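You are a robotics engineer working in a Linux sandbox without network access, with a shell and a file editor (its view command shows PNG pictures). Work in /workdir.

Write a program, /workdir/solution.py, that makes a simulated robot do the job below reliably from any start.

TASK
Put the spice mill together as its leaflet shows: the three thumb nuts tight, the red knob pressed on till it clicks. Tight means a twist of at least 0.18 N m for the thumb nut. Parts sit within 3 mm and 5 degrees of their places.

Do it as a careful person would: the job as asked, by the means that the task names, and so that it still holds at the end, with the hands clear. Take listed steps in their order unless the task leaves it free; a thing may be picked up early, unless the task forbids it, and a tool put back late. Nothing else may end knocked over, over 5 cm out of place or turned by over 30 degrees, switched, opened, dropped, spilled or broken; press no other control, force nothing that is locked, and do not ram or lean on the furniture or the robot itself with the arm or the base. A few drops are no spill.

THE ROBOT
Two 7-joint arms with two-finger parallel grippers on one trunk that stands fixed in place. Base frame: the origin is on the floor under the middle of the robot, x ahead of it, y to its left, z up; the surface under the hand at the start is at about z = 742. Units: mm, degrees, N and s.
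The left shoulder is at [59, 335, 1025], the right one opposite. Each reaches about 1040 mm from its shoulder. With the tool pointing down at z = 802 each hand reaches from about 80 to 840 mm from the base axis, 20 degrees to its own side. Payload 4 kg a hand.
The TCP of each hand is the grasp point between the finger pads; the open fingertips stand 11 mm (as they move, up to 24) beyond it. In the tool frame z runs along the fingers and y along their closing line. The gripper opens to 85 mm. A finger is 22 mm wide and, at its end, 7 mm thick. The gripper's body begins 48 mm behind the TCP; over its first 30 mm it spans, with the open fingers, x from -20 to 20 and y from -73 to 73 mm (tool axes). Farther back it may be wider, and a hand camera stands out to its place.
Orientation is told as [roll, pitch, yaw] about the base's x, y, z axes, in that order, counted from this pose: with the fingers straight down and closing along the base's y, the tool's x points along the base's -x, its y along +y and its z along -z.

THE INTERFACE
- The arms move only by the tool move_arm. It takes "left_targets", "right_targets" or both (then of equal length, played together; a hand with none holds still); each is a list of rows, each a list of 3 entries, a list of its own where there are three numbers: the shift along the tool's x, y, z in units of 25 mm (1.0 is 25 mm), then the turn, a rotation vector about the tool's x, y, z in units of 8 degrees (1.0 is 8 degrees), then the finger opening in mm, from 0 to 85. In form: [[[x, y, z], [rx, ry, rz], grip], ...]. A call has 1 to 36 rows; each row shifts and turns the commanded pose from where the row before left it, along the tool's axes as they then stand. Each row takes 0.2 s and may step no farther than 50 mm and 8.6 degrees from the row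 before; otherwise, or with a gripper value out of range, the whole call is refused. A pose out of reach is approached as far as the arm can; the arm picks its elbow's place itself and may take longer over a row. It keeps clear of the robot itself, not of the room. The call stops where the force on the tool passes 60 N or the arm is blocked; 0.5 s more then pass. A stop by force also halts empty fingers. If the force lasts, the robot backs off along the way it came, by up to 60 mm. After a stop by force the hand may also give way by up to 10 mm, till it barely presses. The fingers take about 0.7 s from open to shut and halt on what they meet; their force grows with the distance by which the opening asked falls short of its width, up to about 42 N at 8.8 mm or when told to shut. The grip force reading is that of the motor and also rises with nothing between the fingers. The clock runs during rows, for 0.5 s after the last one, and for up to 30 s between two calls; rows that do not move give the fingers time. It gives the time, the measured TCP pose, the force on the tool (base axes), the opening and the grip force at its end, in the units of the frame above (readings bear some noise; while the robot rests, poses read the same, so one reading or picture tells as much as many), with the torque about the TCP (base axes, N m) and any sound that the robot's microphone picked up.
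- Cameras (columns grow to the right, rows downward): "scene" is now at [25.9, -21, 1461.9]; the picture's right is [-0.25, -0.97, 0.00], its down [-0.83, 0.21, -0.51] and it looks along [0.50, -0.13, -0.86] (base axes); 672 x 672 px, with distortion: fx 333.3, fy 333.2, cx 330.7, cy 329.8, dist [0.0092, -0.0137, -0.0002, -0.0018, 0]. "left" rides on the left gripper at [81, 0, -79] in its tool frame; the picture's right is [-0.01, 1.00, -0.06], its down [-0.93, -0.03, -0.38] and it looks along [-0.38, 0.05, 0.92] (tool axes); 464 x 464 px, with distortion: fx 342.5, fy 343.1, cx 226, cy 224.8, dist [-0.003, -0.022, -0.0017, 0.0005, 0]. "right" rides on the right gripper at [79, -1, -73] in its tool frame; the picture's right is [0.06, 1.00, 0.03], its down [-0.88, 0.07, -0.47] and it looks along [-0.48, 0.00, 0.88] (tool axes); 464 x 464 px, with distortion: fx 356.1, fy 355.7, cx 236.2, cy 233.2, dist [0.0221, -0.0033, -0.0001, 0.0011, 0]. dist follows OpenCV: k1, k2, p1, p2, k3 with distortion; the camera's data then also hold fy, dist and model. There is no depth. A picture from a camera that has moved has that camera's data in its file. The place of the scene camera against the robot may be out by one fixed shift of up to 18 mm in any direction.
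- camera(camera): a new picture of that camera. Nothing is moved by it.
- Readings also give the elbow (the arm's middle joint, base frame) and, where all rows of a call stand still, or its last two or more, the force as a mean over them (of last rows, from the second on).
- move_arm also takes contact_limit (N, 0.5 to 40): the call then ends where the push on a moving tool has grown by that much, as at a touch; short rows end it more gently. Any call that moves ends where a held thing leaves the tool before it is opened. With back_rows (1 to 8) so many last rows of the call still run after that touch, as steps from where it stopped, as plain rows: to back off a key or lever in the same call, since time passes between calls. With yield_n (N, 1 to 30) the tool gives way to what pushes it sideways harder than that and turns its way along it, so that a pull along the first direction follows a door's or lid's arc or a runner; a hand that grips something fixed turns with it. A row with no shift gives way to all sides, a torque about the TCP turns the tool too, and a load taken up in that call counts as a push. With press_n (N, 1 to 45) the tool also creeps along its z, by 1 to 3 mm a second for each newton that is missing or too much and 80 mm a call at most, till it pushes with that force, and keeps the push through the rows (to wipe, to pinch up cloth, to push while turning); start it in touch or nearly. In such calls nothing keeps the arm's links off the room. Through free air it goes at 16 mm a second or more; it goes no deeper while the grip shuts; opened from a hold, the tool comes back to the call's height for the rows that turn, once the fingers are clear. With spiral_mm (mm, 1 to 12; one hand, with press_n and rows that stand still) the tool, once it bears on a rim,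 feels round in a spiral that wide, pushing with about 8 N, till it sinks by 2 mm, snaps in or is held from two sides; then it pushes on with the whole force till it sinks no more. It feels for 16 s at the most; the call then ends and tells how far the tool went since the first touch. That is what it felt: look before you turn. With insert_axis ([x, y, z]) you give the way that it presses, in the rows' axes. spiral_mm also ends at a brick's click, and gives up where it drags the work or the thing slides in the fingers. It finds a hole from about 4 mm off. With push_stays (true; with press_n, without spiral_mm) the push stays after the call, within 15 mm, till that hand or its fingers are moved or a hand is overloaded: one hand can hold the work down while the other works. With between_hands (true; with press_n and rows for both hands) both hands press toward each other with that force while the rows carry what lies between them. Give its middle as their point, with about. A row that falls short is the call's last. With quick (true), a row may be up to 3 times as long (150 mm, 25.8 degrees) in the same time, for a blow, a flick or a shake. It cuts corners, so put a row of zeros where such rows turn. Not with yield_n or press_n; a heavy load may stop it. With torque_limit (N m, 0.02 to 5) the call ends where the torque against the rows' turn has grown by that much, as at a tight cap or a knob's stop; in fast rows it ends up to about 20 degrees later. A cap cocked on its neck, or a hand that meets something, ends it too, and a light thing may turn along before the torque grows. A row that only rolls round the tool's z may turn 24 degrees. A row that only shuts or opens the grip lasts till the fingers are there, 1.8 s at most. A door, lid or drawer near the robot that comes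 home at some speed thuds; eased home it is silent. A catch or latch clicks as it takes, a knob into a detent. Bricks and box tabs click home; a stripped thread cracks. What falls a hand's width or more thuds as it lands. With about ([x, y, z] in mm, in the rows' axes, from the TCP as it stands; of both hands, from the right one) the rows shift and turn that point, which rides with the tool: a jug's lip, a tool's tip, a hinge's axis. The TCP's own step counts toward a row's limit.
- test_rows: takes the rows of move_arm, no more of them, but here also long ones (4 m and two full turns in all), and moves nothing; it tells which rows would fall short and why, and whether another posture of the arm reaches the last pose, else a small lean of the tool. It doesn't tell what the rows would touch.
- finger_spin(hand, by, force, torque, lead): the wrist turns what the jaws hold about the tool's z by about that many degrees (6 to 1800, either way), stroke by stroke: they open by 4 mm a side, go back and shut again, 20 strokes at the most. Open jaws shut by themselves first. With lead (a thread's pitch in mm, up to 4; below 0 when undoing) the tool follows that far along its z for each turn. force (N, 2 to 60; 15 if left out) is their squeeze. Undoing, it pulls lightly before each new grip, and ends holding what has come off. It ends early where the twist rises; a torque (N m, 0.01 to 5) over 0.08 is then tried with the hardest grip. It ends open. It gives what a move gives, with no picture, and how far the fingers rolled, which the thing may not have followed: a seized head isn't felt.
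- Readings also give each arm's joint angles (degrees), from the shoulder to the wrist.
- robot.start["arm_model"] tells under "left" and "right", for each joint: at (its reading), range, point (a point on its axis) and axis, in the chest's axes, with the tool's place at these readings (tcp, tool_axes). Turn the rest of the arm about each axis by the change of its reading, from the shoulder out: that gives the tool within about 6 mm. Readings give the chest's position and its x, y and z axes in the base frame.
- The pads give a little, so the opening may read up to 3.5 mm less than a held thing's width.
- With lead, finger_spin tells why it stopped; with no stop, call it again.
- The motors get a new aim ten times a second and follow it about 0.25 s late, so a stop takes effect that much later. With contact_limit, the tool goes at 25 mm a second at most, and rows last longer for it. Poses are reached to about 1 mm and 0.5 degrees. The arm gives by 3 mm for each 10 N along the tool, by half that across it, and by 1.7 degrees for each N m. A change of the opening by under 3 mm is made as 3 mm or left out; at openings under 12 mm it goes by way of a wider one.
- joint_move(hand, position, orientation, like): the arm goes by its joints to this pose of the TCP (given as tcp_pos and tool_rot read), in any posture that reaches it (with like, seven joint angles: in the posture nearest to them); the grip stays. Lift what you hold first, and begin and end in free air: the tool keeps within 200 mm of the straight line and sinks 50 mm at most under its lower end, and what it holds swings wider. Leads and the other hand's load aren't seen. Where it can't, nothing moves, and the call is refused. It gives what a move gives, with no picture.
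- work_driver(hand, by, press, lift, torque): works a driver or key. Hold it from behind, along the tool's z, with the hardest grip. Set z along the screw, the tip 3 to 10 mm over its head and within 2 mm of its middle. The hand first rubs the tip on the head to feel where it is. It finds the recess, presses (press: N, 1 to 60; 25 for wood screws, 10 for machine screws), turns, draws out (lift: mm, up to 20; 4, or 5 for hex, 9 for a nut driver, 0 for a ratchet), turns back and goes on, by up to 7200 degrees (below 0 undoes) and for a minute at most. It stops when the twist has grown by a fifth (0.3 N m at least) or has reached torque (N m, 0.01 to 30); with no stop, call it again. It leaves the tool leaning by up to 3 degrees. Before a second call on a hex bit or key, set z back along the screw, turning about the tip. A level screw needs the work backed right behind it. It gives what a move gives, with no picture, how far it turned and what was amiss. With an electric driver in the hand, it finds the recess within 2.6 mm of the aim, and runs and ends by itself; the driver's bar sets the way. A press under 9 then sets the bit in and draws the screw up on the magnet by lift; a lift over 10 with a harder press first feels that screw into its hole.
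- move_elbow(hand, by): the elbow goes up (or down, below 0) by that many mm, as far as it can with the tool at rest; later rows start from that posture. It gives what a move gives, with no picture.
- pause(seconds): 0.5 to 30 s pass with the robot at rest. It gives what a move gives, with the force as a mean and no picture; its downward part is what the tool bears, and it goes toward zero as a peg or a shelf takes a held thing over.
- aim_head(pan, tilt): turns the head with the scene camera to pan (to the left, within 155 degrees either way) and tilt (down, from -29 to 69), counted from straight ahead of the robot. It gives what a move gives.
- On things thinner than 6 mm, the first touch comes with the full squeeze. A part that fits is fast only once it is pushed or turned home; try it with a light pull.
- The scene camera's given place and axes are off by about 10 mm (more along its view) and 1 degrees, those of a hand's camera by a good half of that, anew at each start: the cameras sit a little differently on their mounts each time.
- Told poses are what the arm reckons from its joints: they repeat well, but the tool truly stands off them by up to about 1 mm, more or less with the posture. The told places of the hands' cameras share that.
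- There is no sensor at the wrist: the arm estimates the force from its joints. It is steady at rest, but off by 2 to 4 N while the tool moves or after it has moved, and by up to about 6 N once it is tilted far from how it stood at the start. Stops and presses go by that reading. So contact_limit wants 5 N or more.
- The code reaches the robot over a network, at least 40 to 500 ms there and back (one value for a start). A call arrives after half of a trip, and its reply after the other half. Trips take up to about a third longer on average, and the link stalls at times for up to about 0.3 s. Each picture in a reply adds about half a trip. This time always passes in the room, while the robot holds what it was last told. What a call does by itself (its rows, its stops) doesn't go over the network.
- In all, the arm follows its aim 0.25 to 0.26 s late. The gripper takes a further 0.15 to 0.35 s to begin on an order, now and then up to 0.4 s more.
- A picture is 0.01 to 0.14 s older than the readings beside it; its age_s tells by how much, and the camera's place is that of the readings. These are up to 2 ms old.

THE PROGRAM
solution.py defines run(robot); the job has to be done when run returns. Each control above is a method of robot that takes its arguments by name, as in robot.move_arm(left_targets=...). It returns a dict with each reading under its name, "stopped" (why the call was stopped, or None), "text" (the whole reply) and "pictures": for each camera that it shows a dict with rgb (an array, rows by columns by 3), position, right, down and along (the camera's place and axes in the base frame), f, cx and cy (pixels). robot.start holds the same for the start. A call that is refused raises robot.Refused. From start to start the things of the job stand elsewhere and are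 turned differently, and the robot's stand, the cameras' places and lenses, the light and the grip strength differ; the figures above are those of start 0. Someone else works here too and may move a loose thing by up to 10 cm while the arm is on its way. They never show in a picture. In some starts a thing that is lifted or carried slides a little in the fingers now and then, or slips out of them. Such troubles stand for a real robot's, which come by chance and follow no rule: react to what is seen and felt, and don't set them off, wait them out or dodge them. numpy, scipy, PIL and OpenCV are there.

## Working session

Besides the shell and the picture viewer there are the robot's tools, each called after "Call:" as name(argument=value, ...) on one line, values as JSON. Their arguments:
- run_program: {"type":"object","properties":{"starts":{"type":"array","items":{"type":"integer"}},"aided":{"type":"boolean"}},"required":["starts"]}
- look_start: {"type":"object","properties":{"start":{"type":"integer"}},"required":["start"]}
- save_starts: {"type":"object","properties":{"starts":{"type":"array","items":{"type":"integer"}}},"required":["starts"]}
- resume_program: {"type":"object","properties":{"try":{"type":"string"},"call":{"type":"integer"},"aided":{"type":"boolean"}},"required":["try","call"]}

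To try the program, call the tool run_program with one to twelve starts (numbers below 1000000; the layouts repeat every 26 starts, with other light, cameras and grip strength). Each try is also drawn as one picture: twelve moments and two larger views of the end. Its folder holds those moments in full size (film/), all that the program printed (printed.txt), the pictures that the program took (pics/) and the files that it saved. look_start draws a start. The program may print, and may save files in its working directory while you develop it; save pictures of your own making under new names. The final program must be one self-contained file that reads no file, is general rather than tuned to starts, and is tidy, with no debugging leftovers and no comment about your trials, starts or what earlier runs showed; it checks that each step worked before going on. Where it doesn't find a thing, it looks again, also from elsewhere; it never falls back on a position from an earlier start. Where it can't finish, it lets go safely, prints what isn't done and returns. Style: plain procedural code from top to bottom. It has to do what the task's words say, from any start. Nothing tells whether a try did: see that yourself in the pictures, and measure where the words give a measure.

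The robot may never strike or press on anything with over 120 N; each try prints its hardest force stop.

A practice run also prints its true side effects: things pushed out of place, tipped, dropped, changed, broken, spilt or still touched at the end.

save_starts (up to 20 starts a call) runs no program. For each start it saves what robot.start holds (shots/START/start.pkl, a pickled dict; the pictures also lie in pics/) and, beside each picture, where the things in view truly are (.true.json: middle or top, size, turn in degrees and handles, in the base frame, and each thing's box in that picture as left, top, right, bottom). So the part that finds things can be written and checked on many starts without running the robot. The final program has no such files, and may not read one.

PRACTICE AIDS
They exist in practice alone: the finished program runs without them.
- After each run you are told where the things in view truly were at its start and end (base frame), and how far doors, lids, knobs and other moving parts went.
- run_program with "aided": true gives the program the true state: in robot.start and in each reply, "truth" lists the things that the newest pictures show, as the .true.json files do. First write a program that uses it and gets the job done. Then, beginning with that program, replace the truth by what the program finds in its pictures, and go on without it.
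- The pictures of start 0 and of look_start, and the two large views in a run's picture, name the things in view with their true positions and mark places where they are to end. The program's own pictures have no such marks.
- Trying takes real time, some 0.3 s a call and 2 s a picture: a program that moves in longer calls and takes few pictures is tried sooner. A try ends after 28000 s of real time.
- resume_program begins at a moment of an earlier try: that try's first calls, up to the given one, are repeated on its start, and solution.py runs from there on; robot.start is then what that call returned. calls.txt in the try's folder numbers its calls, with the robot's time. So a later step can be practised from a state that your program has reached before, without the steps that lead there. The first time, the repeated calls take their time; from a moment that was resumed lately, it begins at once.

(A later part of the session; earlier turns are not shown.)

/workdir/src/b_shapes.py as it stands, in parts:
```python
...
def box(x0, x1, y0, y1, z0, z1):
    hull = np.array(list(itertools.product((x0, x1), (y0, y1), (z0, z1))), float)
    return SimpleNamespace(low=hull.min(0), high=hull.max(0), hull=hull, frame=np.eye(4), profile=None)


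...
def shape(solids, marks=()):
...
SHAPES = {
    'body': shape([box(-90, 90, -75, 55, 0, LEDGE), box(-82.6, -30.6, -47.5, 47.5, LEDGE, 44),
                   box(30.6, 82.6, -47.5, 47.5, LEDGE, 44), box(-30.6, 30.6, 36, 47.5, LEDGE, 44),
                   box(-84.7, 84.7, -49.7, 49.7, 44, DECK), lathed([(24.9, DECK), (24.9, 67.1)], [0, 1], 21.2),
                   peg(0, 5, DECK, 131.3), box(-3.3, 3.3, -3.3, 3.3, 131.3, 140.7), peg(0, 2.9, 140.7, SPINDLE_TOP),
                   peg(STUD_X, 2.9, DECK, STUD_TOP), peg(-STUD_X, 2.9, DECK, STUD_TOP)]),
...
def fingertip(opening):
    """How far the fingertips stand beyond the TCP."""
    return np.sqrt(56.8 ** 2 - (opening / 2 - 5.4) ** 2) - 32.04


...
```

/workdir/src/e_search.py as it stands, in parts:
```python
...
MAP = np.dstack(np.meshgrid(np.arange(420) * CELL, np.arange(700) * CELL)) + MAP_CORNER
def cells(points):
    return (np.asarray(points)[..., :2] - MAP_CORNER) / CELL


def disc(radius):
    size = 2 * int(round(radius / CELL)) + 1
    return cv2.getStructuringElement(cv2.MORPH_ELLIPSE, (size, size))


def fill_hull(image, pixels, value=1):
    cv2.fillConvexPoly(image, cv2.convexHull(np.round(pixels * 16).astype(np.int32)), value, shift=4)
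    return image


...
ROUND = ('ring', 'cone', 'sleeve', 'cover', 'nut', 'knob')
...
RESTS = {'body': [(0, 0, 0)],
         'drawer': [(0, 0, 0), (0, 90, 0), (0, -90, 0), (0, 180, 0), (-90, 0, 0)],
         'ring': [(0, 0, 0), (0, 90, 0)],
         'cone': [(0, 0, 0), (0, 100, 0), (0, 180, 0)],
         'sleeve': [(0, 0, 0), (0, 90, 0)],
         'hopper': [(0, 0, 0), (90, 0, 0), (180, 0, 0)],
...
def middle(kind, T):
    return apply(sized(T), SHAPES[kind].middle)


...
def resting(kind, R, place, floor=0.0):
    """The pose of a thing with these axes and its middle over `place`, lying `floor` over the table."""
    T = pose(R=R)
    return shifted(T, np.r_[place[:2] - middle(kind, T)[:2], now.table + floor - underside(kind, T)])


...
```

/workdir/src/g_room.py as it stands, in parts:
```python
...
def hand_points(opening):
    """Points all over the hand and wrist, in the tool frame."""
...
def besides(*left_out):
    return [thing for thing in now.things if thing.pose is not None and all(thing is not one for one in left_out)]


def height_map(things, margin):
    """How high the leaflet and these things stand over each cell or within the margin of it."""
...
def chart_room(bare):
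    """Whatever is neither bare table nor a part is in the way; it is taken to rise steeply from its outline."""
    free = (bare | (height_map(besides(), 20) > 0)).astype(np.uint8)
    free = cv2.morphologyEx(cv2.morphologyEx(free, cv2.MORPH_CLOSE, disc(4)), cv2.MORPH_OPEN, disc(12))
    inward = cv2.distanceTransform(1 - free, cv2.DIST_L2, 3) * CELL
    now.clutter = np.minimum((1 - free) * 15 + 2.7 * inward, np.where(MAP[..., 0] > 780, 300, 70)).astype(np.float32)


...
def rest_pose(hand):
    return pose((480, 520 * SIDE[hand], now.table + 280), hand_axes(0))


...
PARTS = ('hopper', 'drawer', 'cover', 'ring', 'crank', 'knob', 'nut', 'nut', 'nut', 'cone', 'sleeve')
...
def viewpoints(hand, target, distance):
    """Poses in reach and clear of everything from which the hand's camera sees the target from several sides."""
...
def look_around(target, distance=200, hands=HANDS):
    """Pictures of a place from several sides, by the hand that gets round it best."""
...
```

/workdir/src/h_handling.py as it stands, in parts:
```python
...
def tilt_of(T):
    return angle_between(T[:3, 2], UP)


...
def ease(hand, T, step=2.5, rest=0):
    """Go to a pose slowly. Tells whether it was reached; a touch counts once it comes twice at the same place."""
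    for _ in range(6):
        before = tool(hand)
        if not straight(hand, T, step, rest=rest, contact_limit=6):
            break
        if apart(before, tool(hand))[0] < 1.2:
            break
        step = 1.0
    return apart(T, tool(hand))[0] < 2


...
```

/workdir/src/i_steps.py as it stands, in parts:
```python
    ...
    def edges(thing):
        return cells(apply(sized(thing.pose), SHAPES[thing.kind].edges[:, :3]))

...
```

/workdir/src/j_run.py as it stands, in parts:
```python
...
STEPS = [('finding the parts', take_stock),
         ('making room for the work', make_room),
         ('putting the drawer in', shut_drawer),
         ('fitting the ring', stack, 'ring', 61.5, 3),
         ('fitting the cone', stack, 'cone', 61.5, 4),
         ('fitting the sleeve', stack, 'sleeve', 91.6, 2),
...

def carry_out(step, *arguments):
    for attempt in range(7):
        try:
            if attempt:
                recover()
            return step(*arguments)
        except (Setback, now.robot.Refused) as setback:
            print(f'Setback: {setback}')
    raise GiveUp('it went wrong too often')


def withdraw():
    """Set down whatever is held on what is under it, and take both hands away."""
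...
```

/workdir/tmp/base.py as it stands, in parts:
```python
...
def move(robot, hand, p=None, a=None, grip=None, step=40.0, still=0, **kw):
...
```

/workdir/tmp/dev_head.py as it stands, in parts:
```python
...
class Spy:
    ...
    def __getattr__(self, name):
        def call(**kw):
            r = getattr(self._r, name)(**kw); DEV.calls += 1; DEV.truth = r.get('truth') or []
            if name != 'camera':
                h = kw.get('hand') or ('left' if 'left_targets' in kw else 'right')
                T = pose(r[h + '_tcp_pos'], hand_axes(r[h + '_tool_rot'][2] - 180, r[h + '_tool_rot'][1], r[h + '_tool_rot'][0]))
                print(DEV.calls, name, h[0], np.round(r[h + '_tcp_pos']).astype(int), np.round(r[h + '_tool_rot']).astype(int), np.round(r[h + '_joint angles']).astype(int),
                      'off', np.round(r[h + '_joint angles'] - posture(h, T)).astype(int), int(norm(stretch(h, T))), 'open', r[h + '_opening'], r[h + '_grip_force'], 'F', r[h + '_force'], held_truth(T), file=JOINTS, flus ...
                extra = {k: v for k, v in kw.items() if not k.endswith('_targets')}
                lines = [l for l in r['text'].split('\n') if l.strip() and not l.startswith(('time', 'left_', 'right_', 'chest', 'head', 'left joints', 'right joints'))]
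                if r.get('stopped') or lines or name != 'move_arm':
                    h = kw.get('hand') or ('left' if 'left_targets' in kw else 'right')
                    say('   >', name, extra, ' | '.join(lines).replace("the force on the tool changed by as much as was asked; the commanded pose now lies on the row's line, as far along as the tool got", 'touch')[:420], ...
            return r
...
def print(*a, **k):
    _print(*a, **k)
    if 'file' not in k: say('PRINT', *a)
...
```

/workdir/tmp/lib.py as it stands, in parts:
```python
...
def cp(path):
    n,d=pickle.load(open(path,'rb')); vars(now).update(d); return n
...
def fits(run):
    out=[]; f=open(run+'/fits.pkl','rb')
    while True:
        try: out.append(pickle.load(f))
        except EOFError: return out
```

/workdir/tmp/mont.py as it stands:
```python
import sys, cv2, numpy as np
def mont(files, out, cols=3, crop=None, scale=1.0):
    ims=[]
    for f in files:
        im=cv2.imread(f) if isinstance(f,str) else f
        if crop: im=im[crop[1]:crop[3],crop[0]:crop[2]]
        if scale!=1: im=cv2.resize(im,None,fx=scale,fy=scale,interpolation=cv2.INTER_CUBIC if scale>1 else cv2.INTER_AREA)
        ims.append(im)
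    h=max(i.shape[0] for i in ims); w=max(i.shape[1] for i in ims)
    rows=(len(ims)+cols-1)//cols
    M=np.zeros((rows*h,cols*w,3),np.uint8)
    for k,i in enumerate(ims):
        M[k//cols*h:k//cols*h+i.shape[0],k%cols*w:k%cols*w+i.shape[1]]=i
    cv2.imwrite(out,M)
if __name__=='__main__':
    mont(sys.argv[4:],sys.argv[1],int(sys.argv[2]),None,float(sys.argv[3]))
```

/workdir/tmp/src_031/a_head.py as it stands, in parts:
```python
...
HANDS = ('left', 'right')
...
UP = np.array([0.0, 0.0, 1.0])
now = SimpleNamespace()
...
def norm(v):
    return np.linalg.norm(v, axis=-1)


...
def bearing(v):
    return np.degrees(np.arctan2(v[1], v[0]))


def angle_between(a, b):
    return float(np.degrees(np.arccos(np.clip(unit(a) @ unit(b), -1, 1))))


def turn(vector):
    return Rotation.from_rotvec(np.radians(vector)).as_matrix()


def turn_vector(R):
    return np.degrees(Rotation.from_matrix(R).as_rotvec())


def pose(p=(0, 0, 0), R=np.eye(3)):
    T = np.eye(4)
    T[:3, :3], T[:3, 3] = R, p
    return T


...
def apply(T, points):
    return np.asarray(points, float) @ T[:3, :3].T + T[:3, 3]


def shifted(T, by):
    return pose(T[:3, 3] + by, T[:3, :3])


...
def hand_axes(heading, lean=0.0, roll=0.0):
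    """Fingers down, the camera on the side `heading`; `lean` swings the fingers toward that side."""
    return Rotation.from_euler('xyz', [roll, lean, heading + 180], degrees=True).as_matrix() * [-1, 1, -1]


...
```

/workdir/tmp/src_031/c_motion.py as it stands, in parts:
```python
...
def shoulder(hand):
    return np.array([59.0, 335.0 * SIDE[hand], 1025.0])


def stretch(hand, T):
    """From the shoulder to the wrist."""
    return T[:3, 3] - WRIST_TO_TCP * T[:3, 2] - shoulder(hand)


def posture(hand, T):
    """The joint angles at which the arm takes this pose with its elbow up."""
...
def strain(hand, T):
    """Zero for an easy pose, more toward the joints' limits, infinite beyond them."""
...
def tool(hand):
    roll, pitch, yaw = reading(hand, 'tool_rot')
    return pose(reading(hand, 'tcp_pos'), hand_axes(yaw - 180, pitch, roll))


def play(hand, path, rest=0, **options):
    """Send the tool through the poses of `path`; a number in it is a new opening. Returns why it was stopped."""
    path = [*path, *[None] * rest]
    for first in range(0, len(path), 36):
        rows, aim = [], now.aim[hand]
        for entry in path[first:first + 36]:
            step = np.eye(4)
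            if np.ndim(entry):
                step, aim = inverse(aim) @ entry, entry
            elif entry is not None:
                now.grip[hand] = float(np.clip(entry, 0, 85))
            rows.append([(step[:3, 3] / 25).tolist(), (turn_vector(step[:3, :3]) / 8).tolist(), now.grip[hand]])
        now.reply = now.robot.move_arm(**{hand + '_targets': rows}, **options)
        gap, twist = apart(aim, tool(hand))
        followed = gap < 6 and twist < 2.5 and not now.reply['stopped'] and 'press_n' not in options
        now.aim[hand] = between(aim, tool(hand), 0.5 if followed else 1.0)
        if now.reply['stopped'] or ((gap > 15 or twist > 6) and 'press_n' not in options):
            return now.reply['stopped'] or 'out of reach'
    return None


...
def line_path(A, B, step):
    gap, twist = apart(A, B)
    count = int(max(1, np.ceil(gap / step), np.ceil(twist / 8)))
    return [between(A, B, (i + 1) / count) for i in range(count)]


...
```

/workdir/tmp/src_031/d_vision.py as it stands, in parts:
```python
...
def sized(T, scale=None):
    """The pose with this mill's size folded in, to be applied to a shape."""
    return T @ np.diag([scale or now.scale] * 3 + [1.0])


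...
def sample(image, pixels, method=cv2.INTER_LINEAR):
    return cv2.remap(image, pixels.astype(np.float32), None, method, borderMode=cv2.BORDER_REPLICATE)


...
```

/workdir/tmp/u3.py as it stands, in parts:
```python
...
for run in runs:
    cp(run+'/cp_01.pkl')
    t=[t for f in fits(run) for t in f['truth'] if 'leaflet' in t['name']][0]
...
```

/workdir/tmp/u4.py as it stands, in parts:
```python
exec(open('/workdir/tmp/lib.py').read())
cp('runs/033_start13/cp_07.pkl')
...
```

View /workdir/tmp/m.png

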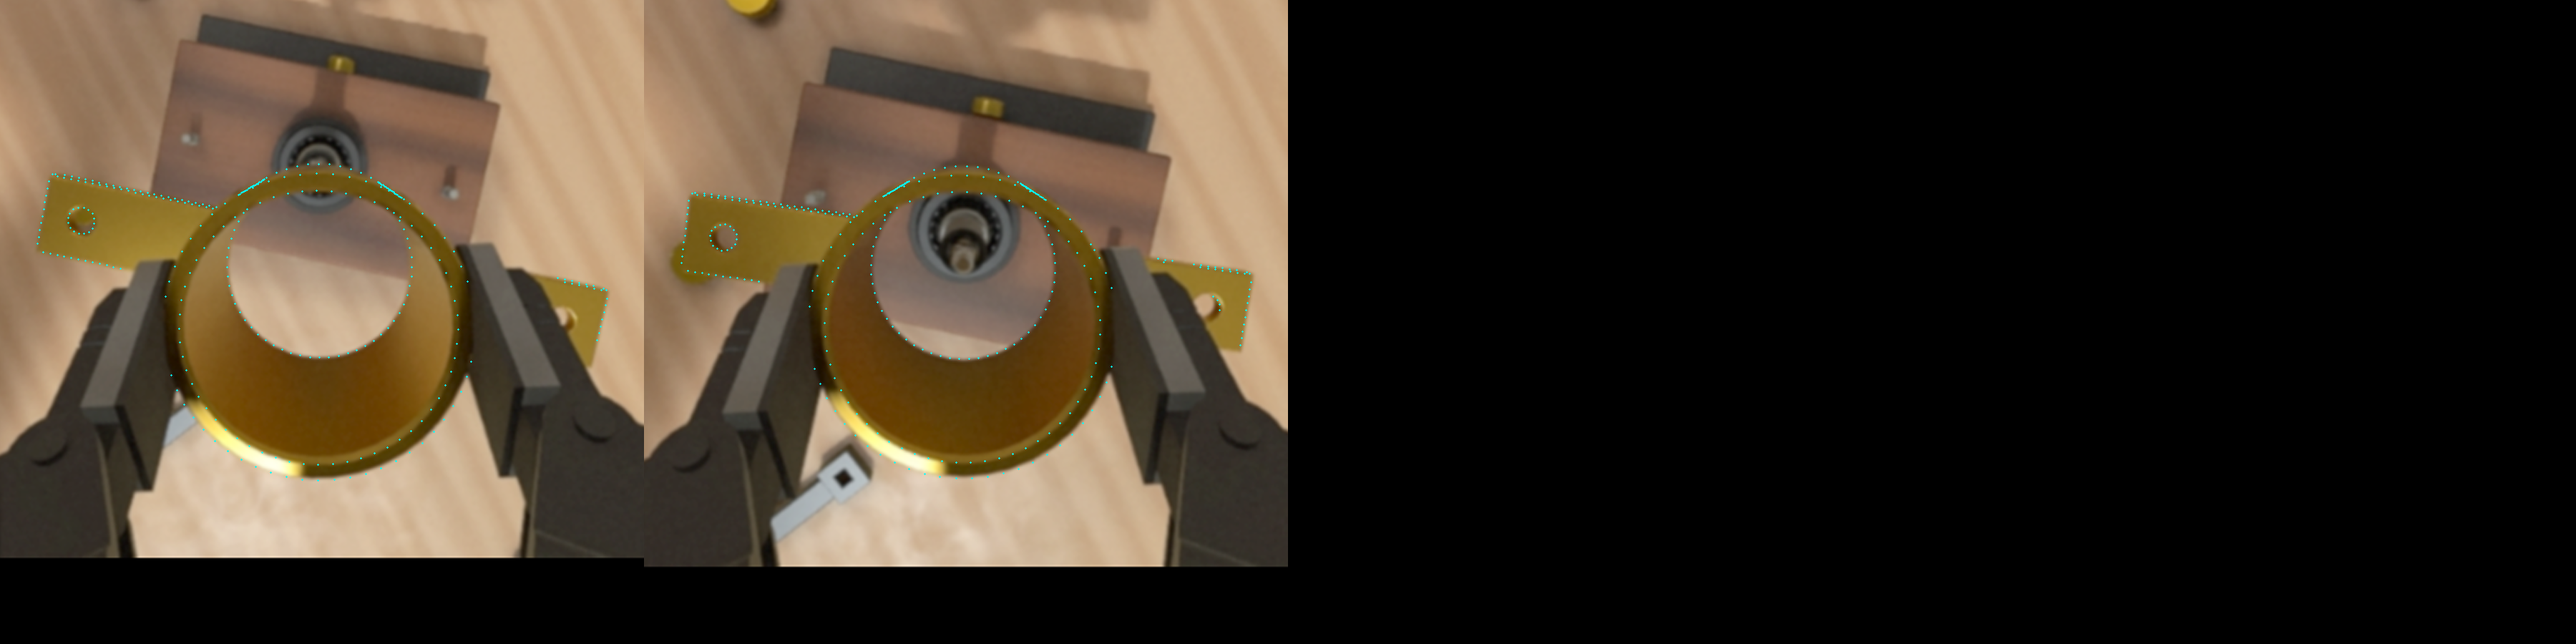

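```bash
cd /workdir && cat > tmp/fake.py <<'E'
exec(open('/workdir/tmp/lib.py').read())
import traceback
VERB=False
def say(*a):
    if VERB: print(*a)
def tent(cx,cy,yaw,W):
    s=W/420; along,inward=np.moveaxis((MAP-[cx,cy])@turn(yaw*UP)[:2,:2],2,0)
    return [((abs(along)<210*s+m)*2.75*np.maximum(0,96*s+m*.6-abs(inward))).astype(np.float32) for m in (3,0)]
def layout(seed):
    rng=np.random.default_rng(seed); U=rng.uniform
    now.scale=U(.93,1.07); now.table=U(731,750); ty=U(-8,8); cy=ty*12+U(-70,70); cx=U(880,975)
    now.leaflet,now.true_tent=tent(cx,cy,ty-90,420*now.scale)
    F=pose((cx,cy,0),turn(ty*UP)); L=(MAP-[cx,cy])@F[:2,:2]
    napkin=((L[...,0]+225)/48)**2+((L[...,1]-440)/100)**2<1
    table=(L[...,0]<105)&(L[...,0]>-690)&(L[...,1]>-600)&(MAP[...,1]<600)&(MAP[...,0]<1000)
    now.things=[SimpleNamespace(kind=k,pose=None,seat=None,last_seen=None) for k in ('body',)+PARTS]; now.body=now.things[0]
    for t in now.things:
        taken=cv2.dilate(np.uint8((height_map(besides(),0)>0)|napkin|~table),disc(12))
        while True:
            p=np.array([U(480,740),U(-150,120)]) if t.kind=='body' else np.array([U(370,940 if U()<.35 else 830),cy+U(-480,400)])
            if min(norm(p-shoulder(h)[:2]) for h in HANDS)>890: continue
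            T=resting(t.kind,turn(U(0,360)*UP)@turn(RESTS[t.kind][0]),p)
            m=np.zeros(MAP.shape[:2],np.uint8); h=SHAPES[t.kind].hull
            fill_hull(m,cells(apply(sized(T),box(*np.c_[h.min(0),h.max(0)].ravel()).hull)))
            if not (m&taken).any(): break
        t.pose=T
    now.napkin=np.float32(napkin*50)
    chart_room(table&~napkin&(now.leaflet==0))
class Fake:
    class Refused(Exception): pass
    def __init__(s):
        s.T={h:rest_pose(h) for h in HANDS}; s.g={h:85. for h in HANDS}; s.notes=[]; s.rows=0
    def reply(s,stopped=None):
        r=dict(stopped=stopped,heard='click')
        for h in HANDS:
            r[h+'_tcp_pos']=s.T[h][:3,3].copy(); r[h+'_tool_rot']=Rotation.from_matrix(s.T[h][:3,:3]*[-1,1,-1]).as_euler('xyz',degrees=True)
            r[h+'_opening']=now.move.width if now.carried and now.move.hand==h and s.g[h]<now.move.width else s.g[h]; r[h+'_joint angles']=posture(h,s.T[h])
        return r
    def note(s,text):
        names=[f.name for f in traceback.extract_stack()]; names=[n for n in names[names.index('carry_out')+1:] if n not in('note','move_arm','play','straight')] if 'carry_out' in names else ['end']
        key=(text.split('|')[0],'/'.join(names))
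        if key not in [k for k,_ in s.notes]: s.notes.append((key,text+' @'+key[1]+' ['+now.stepname+']'))
    def move_arm(s,**k):
        h='left' if 'left_targets' in k else 'right'
        H=height_map([t for t in besides(now.carried) if t is not getattr(now,'target',None) and (t.seat is None)and t is not now.body],0); H[now.leaflet>0]=0
        for sh,rv,g in k[h+'_targets']:
            assert norm(np.array(sh))<=2.001 and (norm(np.array(rv))*8<=8.6 or (norm(np.array(rv[:2]))<1e-3 and abs(rv[2])<=3)), (sh,rv)
            A=s.T[h]; s.T[h]=A@pose(np.array(sh)*25,turn(np.array(rv)*8)); s.g[h]=g; s.rows+=1
            carrying=now.carried and now.move.hand==h
            P=hand_points(round(max(g,now.move.width) if carrying else g))
            if carrying: P=np.vstack([P,apply(sized(now.move.held),SHAPES[now.carried.kind].edges[:,:3])])
            for T in line_path(A,s.T[h],10):
                Q=apply(T,P)
                for name,M in (('tent',now.true_tent),('part',H),('napkin',now.napkin)):
                    hh=sample(M,cells(Q)[None],cv2.INTER_NEAREST)[0]; d=(Q[:,2]-now.table-hh)[hh>0]
                    if len(d) and d.min()<(-15 if name=='napkin' else -1): s.note('hit %s| %.0f at %s'%(name,d.min(),T[:3,3].round()))
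            q=posture(h,s.T[h]); l=norm(stretch(h,s.T[h]))
            if l>726 or l<255 or abs(q[6])>170 or q[5]>116 or q[5]<8: s.note('limit| %s %s l%.0f %s'%(h,s.T[h][:3,3].round(),l,q.round()))
        return s.reply()
    def finger_spin(s,**k): return s.reply('twist')
    def joint_move(s,hand,position,orientation,like):
        s.T[hand]=pose(position,hand_axes(orientation[2]-180,orientation[1],orientation[0])); return s.reply()
snap=lambda hand:None
def look_at(thing,views): now.target=thing
measure_hold=lambda *a:None
measure=lambda *a:None
gap_of=lambda *a:0.
home_in=lambda kind,guess,*a:(1,guess)
_let_go=let_go
def let_go(thing,move,T):
    _let_go(thing,move,T); thing.true=T; now.target=None
def find_again(thing):
    T=thing.true; rests=[turn(y*UP)@turn(r) for r in RESTS[thing.kind] for y in range(0,360,5)]
    key=(lambda R:angle_between(R[:,2],T[:3,2])) if thing.kind in ROUND else (lambda R:norm(turn_vector(R.T@T[:3,:3])))
    if len(look_around(thing.last_seen,190))<3: now.robot.note('few views|')
    thing.pose=resting(thing.kind,min(rests,key=key),thing.last_seen)
_take=take
def take(thing,move):
    now.takes.append(thing.kind[:3]+('%d'%(180-tilt_of(thing.pose@move.grip)) if 180-tilt_of(thing.pose@move.grip)>44 else '')); say('take',thing.kind,move.hand,thing.pose[:3,3],'lean',180-tilt_of(thing.pose@move.grip),'heading',bearing((thing.pose@move.grip)[:3,0]),'cost',move.cost,'to',move.goal[:3,3]); _take(thing,move)
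def picture():
    im=np.zeros((*MAP.shape[:2],3),np.uint8); im[...,0]=np.clip(now.clutter*2,0,200); im[...,1]=np.clip(height_map(besides(),0)*20,0,255)
    return np.ascontiguousarray(im.transpose(1,0,2)[::-1,::-1])
def simulate(name):
    t0=time.time(); now.carried=now.move=None; now.failed=[]; now.takes=[]; R=now.robot=Fake(); now.reply=R.reply()
    now.aim={h:tool(h) for h in HANDS}; now.grip={h:85. for h in HANDS}
    now.mount={h:pose((80,0,-76),np.c_[[0,1,0],[-.906,0,-.423],[-.423,0,.906]]) for h in HANDS}
    im=picture(); res='ok'
    for t in now.things:
        n=max(len(viewpoints(h,middle(t.kind,t.pose),190)) for h in HANDS)
        if n<2: R.notes.append((0,'only %d views of %s at %s'%(n,t.kind,t.pose[:3,3].round())))
    for now.stepname,*step in STEPS[1:]:
        try: carry_out(*step)
        except GiveUp as e: res='FAIL %s: %s'%(now.stepname,e); break
        except Exception: res='BUG '+traceback.format_exc(); break
    else: withdraw()
    print(name,res,len(now.takes),' '.join(now.takes),'rows',R.rows,'%.0fs'%(time.time()-t0),*['\n     '+n for _,n in R.notes],flush=True)
    if res!='ok' or R.notes: cv2.imwrite('/workdir/tmp/fk/%s.png'%name,np.hstack([im,picture()]))
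os.makedirs('/workdir/tmp/fk',exist_ok=True)
def from_run(run):
    cp(run+'/cp_01.pkl'); t=[t for f in fits(run) for t in f['truth'] if 'leaflet' in t['name']][0]
    now.leaflet,now.true_tent=tent(t['centre'][0]+2,t['centre'][1],t['yaw'],t['size'][0]); now.napkin=0*now.leaflet
    now.clutter[height_map([],20)>0]=0
if __name__=='__main__':
    for a in sys.argv[1:]:
        if a=='-v': VERB=True; continue
        if a.startswith('runs'): from_run(a); simulate(a[5:])
        else: layout(int(a)); simulate(a)
E
(python3 tmp/fake.py -v runs/033_start14 > tmp/o1.txt 2>&1 &  python3 tmp/fake.py runs/033_start16 runs/033_start13 runs/028_start9 > tmp/o2.txt 2>&1; wait); grep -v "^  *left\|drawer short" tmp/o1.txt | cut -c1-200; cat tmp/o2.txt
```

```text
take drawer right [436.78 201.84 733.73] lean 12.000000539110886 heading -177.03161217636438 cost 0.372527765252297 to [521.66 -96.39 742.72]
033_start14 BUG Traceback (most recent call last):
  File "/workdir/tmp/fake.py", line 92, in simulate
    try: carry_out(*step)
         ~~~~~~~~~^^^^^^^
  File "/workdir/src/j_run.py", line 43, in carry_out
    return step(*arguments)
  File "/workdir/src/i_steps.py", line 252, in shut_drawer
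    start_drawer()
    ~~~~~~~~~~~~^^
  File "/workdir/src/i_steps.py", line 230, in start_drawer
    thing, move = fetch('drawer', now.body, [on_mill(0, DRAWER_STARTED, LEDGE + 1.6)], work_cost)
                  ~~~~~^^^^^^^^^^^^^^^^^^^^^^^^^^^^^^^^^^^^^^^^^^^^^^^^^^^^^^^^^^^^^^^^^^^^^^^^^^
  File "/workdir/src/h_handling.py", line 305, in fetch
    take(thing, move)
    ~~~~^^^^^^^^^^^^^
  File "/workdir/tmp/fake.py", line 79, in take
    now.takes.append(thing.kind[:3]+('%d'%(180-tilt_of(thing.pose@move.grip)) if 180-tilt_of(thing.pose@move.grip)>44 else '')); say('take',thing.kind,move.hand,thing.pose[:3,3],'lean',180-tilt_of(thi
                                                                                                                                                                                                        
  File "/workdir/src/h_handling.py", line 159, in take
    grasp(thing, move)
    ~~~~~^^^^^^^^^^^^^
  File "/workdir/src/h_handling.py", line 138, in grasp
    travel(hand, off_leaflet(hand, shifted(thing.pose @ move.grip, 70 * UP), hand_points(85)))
    ~~~~~~^^^^^^^^^^^^^^^^^^^^^^^^^^^^^^^^^^^^^^^^^^^^^^^^^^^^^^^^^^^^^^^^^^^^^^^^^^^^^^^^^^^^
  File "/workdir/src/g_room.py", line 104, in travel
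    raise_elbow(hand)
    ~~~~~~~~~~~^^^^^^
  File "/workdir/src/c_motion.py", line 87, in raise_elbow
    sag = highest - reading(hand, 'elbow')[2]
                    ~~~~~~~^^^^^^^^^^^^^^^
  File "/workdir/src/c_motion.py", line 51, in reading
    return np.array(now.reply[f'{hand}_{name}'], float)
                    ~~~~~~~~~^^^^^^^^^^^^^^^^^^
KeyError: 'right_elbow'
 1 dra rows 30 1s
033_start16 BUG Traceback (most recent call last):
  File "/workdir/tmp/fake.py", line 92, in simulate
    try: carry_out(*step)
         ~~~~~~~~~^^^^^^^
  File "/workdir/src/j_run.py", line 43, in carry_out
    return step(*arguments)
  File "/workdir/src/i_steps.py", line 47, in make_room
    shift(in_the_way[0], avoid=work_area(site))
    ~~~~~^^^^^^^^^^^^^^^^^^^^^^^^^^^^^^^^^^^^^^
  File "/workdir/src/h_handling.py", line 281, in shift
    take(other, move)
    ~~~~^^^^^^^^^^^^^
  File "/workdir/tmp/fake.py", line 79, in take
    now.takes.append(thing.kind[:3]+('%d'%(180-tilt_of(thing.pose@move.grip)) if 180-tilt_of(thing.pose@move.grip)>44 else '')); say('take',thing.kind,move.hand,thing.pose[:3,3],'lean',180-tilt_of(thing.pose@move.grip),'heading',bearing((thing.pose@move.grip)[:3,0]),'cost',move.cost,'to',move.goal[:3,3]); _take(thing,move)
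                                                                                                                                                                                                                                                                                                                   ~~~~~^^^^^^^^^^^^
  File "/workdir/src/h_handling.py", line 159, in take
    grasp(thing, move)
    ~~~~~^^^^^^^^^^^^^
  File "/workdir/src/h_handling.py", line 138, in grasp
    travel(hand, off_leaflet(hand, shifted(thing.pose @ move.grip, 70 * UP), hand_points(85)))
    ~~~~~~^^^^^^^^^^^^^^^^^^^^^^^^^^^^^^^^^^^^^^^^^^^^^^^^^^^^^^^^^^^^^^^^^^^^^^^^^^^^^^^^^^^^
  File "/workdir/src/g_room.py", line 104, in travel
    raise_elbow(hand)
    ~~~~~~~~~~~^^^^^^
  File "/workdir/src/c_motion.py", line 87, in raise_elbow
    sag = highest - reading(hand, 'elbow')[2]
                    ~~~~~~~^^^^^^^^^^^^^^^
  File "/workdir/src/c_motion.py", line 51, in reading
    return np.array(now.reply[f'{hand}_{name}'], float)
                    ~~~~~~~~~^^^^^^^^^^^^^^^^^^
KeyError: 'right_elbow'
 1 cov rows 20 2s
033_start13 BUG Traceback (most recent call last):
  File "/workdir/tmp/fake.py", line 92, in simulate
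    try: carry_out(*step)
         ~~~~~~~~~^^^^^^^
  File "/workdir/src/j_run.py", line 43, in carry_out
    return step(*arguments)
  File "/workdir/src/i_steps.py", line 252, in shut_drawer
    start_drawer()
    ~~~~~~~~~~~~^^
  File "/workdir/src/i_steps.py", line 230, in start_drawer
    thing, move = fetch('drawer', now.body, [on_mill(0, DRAWER_STARTED, LEDGE + 1.6)], work_cost)
                  ~~~~~^^^^^^^^^^^^^^^^^^^^^^^^^^^^^^^^^^^^^^^^^^^^^^^^^^^^^^^^^^^^^^^^^^^^^^^^^^
  File "/workdir/src/h_handling.py", line 305, in fetch
    take(thing, move)
    ~~~~^^^^^^^^^^^^^
  File "/workdir/tmp/fake.py", line 79, in take
    now.takes.append(thing.kind[:3]+('%d'%(180-tilt_of(thing.pose@move.grip)) if 180-tilt_of(thing.pose@move.grip)>44 else '')); say('take',thing.kind,move.hand,thing.pose[:3,3],'lean',180-tilt_of(thing.pose@move.grip),'heading',bearing((thing.pose@move.grip)[:3,0]),'cost',move.cost,'to',move.goal[:3,3]); _take(thing,move)
                                                                                                                                                                                                                                                                                                                   ~~~~~^^^^^^^^^^^^
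  File "/workdir/src/h_handling.py", line 159, in take
    grasp(thing, move)
    ~~~~~^^^^^^^^^^^^^
  File "/workdir/src/h_handling.py", line 138, in grasp
    travel(hand, off_leaflet(hand, shifted(thing.pose @ move.grip, 70 * UP), hand_points(85)))
    ~~~~~~^^^^^^^^^^^^^^^^^^^^^^^^^^^^^^^^^^^^^^^^^^^^^^^^^^^^^^^^^^^^^^^^^^^^^^^^^^^^^^^^^^^^
  File "/workdir/src/g_room.py", line 104, in travel
    raise_elbow(hand)
    ~~~~~~~~~~~^^^^^^
  File "/workdir/src/c_motion.py", line 87, in raise_elbow
    sag = highest - reading(hand, 'elbow')[2]
                    ~~~~~~~^^^^^^^^^^^^^^^
  File "/workdir/src/c_motion.py", line 51, in reading
    return np.array(now.reply[f'{hand}_{name}'], float)
                    ~~~~~~~~~^^^^^^^^^^^^^^^^^^
KeyError: 'left_elbow'
 1 dra rows 15 1s
028_start9 BUG Traceback (most recent call last):
  File "/workdir/tmp/fake.py", line 92, in simulate
    try: carry_out(*step)
         ~~~~~~~~~^^^^^^^
  File "/workdir/src/j_run.py", line 43, in carry_out
    return step(*arguments)
  File "/workdir/src/i_steps.py", line 47, in make_room
    shift(in_the_way[0], avoid=work_area(site))
    ~~~~~^^^^^^^^^^^^^^^^^^^^^^^^^^^^^^^^^^^^^^
  File "/workdir/src/h_handling.py", line 281, in shift
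    take(other, move)
    ~~~~^^^^^^^^^^^^^
  File "/workdir/tmp/fake.py", line 79, in take
    now.takes.append(thing.kind[:3]+('%d'%(180-tilt_of(thing.pose@move.grip)) if 180-tilt_of(thing.pose@move.grip)>44 else '')); say('take',thing.kind,move.hand,thing.pose[:3,3],'lean',180-tilt_of(thing.pose@move.grip),'heading',bearing((thing.pose@move.grip)[:3,0]),'cost',move.cost,'to',move.goal[:3,3]); _take(thing,move)
                                                                                                                                                                                                                                                                                                                   ~~~~~^^^^^^^^^^^^
  File "/workdir/src/h_handling.py", line 159, in take
    grasp(thing, move)
    ~~~~~^^^^^^^^^^^^^
  File "/workdir/src/h_handling.py", line 138, in grasp
    travel(hand, off_leaflet(hand, shifted(thing.pose @ move.grip, 70 * UP), hand_points(85)))
    ~~~~~~^^^^^^^^^^^^^^^^^^^^^^^^^^^^^^^^^^^^^^^^^^^^^^^^^^^^^^^^^^^^^^^^^^^^^^^^^^^^^^^^^^^^
  File "/workdir/src/g_room.py", line 104, in travel
    raise_elbow(hand)
    ~~~~~~~~~~~^^^^^^
  File "/workdir/src/c_motion.py", line 87, in raise_elbow
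    sag = highest - reading(hand, 'elbow')[2]
                    ~~~~~~~^^^^^^^^^^^^^^^
  File "/workdir/src/c_motion.py", line 51, in reading
    return np.array(now.reply[f'{hand}_{name}'], float)
                    ~~~~~~~~~^^^^^^^^^^^^^^^^^^
KeyError: 'right_elbow'
 1 kno rows 27 1s
```

```bash
cd /workdir && sed -i "s/^snap=lambda hand:None/snap=raise_elbow=lambda hand:None/; s/res='BUG '+traceback.format_exc()/res='BUG '+traceback.format_exc(-2)/" tmp/fake.py
(python3 tmp/fake.py -v runs/033_start14 > tmp/o1.txt 2>&1 &  python3 tmp/fake.py runs/033_start16 runs/033_start13 runs/028_start9 > tmp/o2.txt 2>&1; wait); grep -v "^  *left\|drawer short" tmp/o1.txt | cut -c1-200 | tail -30; cut -c1-200 tmp/o2.txt | tail -30
```

```text
take drawer right [436.78 201.84 733.73] lean 12.000000539110886 heading -177.03161217636438 cost 0.372527765252297 to [521.66 -96.39 742.72]
Setback: the drawer is not in the fingers
033_start14 BUG Traceback (most recent call last):
  File "/workdir/src/h_handling.py", line 289, in locate
    find_again(thing)
    ~~~~~~~~~~^^^^^^^
  File "/workdir/tmp/fake.py", line 73, in find_again
    T=thing.true; rests=[turn(y*UP)@turn(r) for r in RESTS[thing.kind] for y in range(0,360,5)]
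      ^^^^^^^^^^
AttributeError: 'types.SimpleNamespace' object has no attribute 'true'
 1 dra rows 67 1s
Setback: the cover is not in the fingers
033_start16 BUG Traceback (most recent call last):
  File "/workdir/src/h_handling.py", line 289, in locate
    find_again(thing)
    ~~~~~~~~~~^^^^^^^
  File "/workdir/tmp/fake.py", line 73, in find_again
    T=thing.true; rests=[turn(y*UP)@turn(r) for r in RESTS[thing.kind] for y in range(0,360,5)]
      ^^^^^^^^^^
AttributeError: 'types.SimpleNamespace' object has no attribute 'true'
 1 cov rows 55 2s
Setback: the drawer is not in the fingers
033_start13 BUG Traceback (most recent call last):
  File "/workdir/src/h_handling.py", line 289, in locate
    find_again(thing)
    ~~~~~~~~~~^^^^^^^
  File "/workdir/tmp/fake.py", line 73, in find_again
    T=thing.true; rests=[turn(y*UP)@turn(r) for r in RESTS[thing.kind] for y in range(0,360,5)]
      ^^^^^^^^^^
AttributeError: 'types.SimpleNamespace' object has no attribute 'true'
 1 dra rows 50 1s
Setback: the knob is not in the fingers
028_start9 BUG Traceback (most recent call last):
  File "/workdir/src/h_handling.py", line 289, in locate
    find_again(thing)
    ~~~~~~~~~~^^^^^^^
  File "/workdir/tmp/fake.py", line 73, in find_again
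    T=thing.true; rests=[turn(y*UP)@turn(r) for r in RESTS[thing.kind] for y in range(0,360,5)]
      ^^^^^^^^^^
AttributeError: 'types.SimpleNamespace' object has no attribute 'true'
 1 kno rows 64 1s
```

```bash
cd /workdir && sed -i "s/^snap=raise_elbow=lambda hand:None/snap=raise_elbow=lambda hand:None; holding=lambda move:True/" tmp/fake.py
(python3 tmp/fake.py -v runs/033_start14 > tmp/o1.txt 2>&1 &  python3 tmp/fake.py runs/033_start16 runs/033_start13 runs/028_start9 > tmp/o2.txt 2>&1; wait); grep -v "^  *left\|drawer short" tmp/o1.txt | cut -c1-200 | tail -30; cut -c1-200 tmp/o2.txt | tail -12
```

```text
take drawer right [436.78 201.84 733.73] lean 12.000000539110886 heading -177.03161217636438 cost 0.372527765252297 to [521.66 -96.39 742.72]
take ring left [748.82  -4.47 733.89] lean 28.0000002155154 heading 0.01218158812279397 cost 0.0240139342413128 to [495.01 -46.83 799.6 ]
take cone left [670.17 151.87 733.87] lean 28.0000002155154 heading 45.00637871201087 cost 1.5000012755545251 to [495.01 -46.83 800.62]
take cover left [788.86 291.61 734.11] lean 15.000000427661547 heading 0.016590784476351098 cost 0.8295513012663286 to [500.   142.   734.11]
take nut right [674.39 -16.17 733.85] lean 15.000000427661519 heading 60.006919980838106 cost 0.36104128861149104 to [673.98   2.   734.11]
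take nut right [673.98   2.   733.61] lean 15.000000427661547 heading 60.00691994867324 cost 0.3610728895566763 to [673.98   2.   734.11]
take nut right [673.98   2.   733.61] lean 15.000000427661519 heading 60.006919974903 cost 0.36104804112325395 to [673.98   2.   734.11]
take nut right [673.98   2.   733.61] lean 15.000000427661519 heading 60.006919966018856 cost 0.36105718838960416 to [673.98   2.   734.11]
take nut right [673.98   2.   733.61] lean 15.000000427661519 heading 60.00691997118267 cost 0.36105198525951204 to [673.98   2.   734.11]
033_start14 FAIL fitting the sleeve: the sleeve cannot be held the way it has to go on 9 dra rin con cov nut nut nut nut nut rows 925 34s
033_start16 ok 15 cov dra dra rin con sle hop nut nut cov cra nut kno kno kno rows 2679 8s
033_start13 ok 12 dra rin con sle hop nut nut cov cra nut kno kno rows 2207 5s
028_start9 ok 14 kno dra dra rin con sle hop nut nut cov cra nut nut kno rows 2690 9s
```

```bash
cd /workdir && cat > tmp/u5.py <<'E'
__name__='x'
exec(open('/workdir/tmp/fake.py').read())
from_run('runs/033_start14')
s=[t for t in now.things if t.kind=='sleeve'][0]; print(s.pose[:3,3],now.scale)
w=15.8*now.scale
def exact(op):
    P=hand_points(op); z=fingertip(op)
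    lim=np.interp(P[:,2],[z-95,z-45],[66+op/12,op/2+32])
    P=P.copy(); k=(P[:,2]<-40)&(P[:,2]>-101)&(abs(P[:,1])>41); P[k,1]=np.clip(P[k,1],-lim[k],lim[k]); P[k,0]=np.clip(P[k,0],-14,14)
    return P
def clear(P):
    # signed distance to tent (approx, planes)
    u=P[:,1]-(-42+195); v=(abs(P[:,0]-893)-89.5)*np.cos(np.radians(20))+(P[:,2]-now.table)*np.sin(np.radians(20))
    return np.maximum(u,v).min()
point=apply(sized(s.pose),(0,0,28))
for name,pts in (('model',hand_points(23)),('exact',exact(23))):
  for roll in (0,):
    print(name,'roll',roll,' lean:',list(range(35,66,5)))
    for hd in range(-90,-14,7):
        row=[]
        for lean in range(35,66,5):
            R=hand_axes(hd,lean,roll); T=pose(point-R@(0,0,fingertip(w)-9),R)
            row.append('%4.0f/%3.0f%s'%(clear(apply(T,pts)),norm(stretch('left',T)),' ' if np.isfinite(strain('left',T)+strain('left',shifted(T,70*UP))) else 'x'))
        print('%4d'%hd,*row)
E
python3 tmp/u5.py
```

```text
[887.3  176.89 733.79] 1.0230939972679076
model roll 0  lean: [35, 40, 45, 50, 55, 60, 65]
 -90   -5/829x    7/830x   10/832x   10/835x   10/839x   11/843x   11/849x
 -83   -7/806x    5/804x    8/804x    8/805x    8/806x    9/809x    9/813x
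 -76   -9/784x    3/779x    6/776x    6/774x    6/774x    7/775x    7/778x
 -69  -10/762x    2/754x    4/749x    4/745x    5/742x    5/742x    5/743x
 -62  -10/741x    0/731x    3/722x    3/716     3/712     3/709     4/709 
 -55  -10/721x   -1/709     2/698     2/689     2/682     2/678     3/676 
 -48  -10/704    -1/689     1/675     1/664     1/656     1/650     2/646 
 -41   -9/688    -2/671    -1/656    -1/643    -1/632    -0/624     0/620 
 -34   -8/676    -6/656    -4/639    -3/624    -2/612    -2/603    -1/597 
 -27  -11/666   -10/645    -8/627    -7/610    -6/597    -5/587    -3/580 
 -20  -14/660   -13/638   -12/618x  -11/601x  -10/587x   -9/576x   -8/568x
exact roll 0  lean: [35, 40, 45, 50, 55, 60, 65]
 -90   -5/829x    7/830x   10/832x   10/835x   10/839x   11/843x   11/849x
 -83   -7/806x    5/804x    8/804x    8/805x    8/806x    9/809x    9/813x
 -76   -9/784x    3/779x    6/776x    6/774x    6/774x    7/775x    7/778x
 -69  -10/762x    2/754x    4/749x    4/745x    5/742x    5/742x    5/743x
 -62  -10/741x    0/731x    3/722x    3/716     3/712     3/709     4/709 
 -55  -10/721x   -1/709     2/698     2/689     2/682     2/678     3/676 
 -48  -10/704    -1/689     1/675     1/664     1/656     1/650     2/646 
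 -41   -9/688    -2/671    -1/656    -1/643    -1/632    -0/624     0/620 
 -34   -8/676    -6/656    -4/639    -3/624    -2/612    -2/603    -1/597 
 -27  -11/666   -10/645    -8/627    -7/610    -6/597    -5/587    -3/580 
 -20  -14/660   -13/638   -12/618x  -11/601x  -10/587x   -9/576x   -8/568x
```

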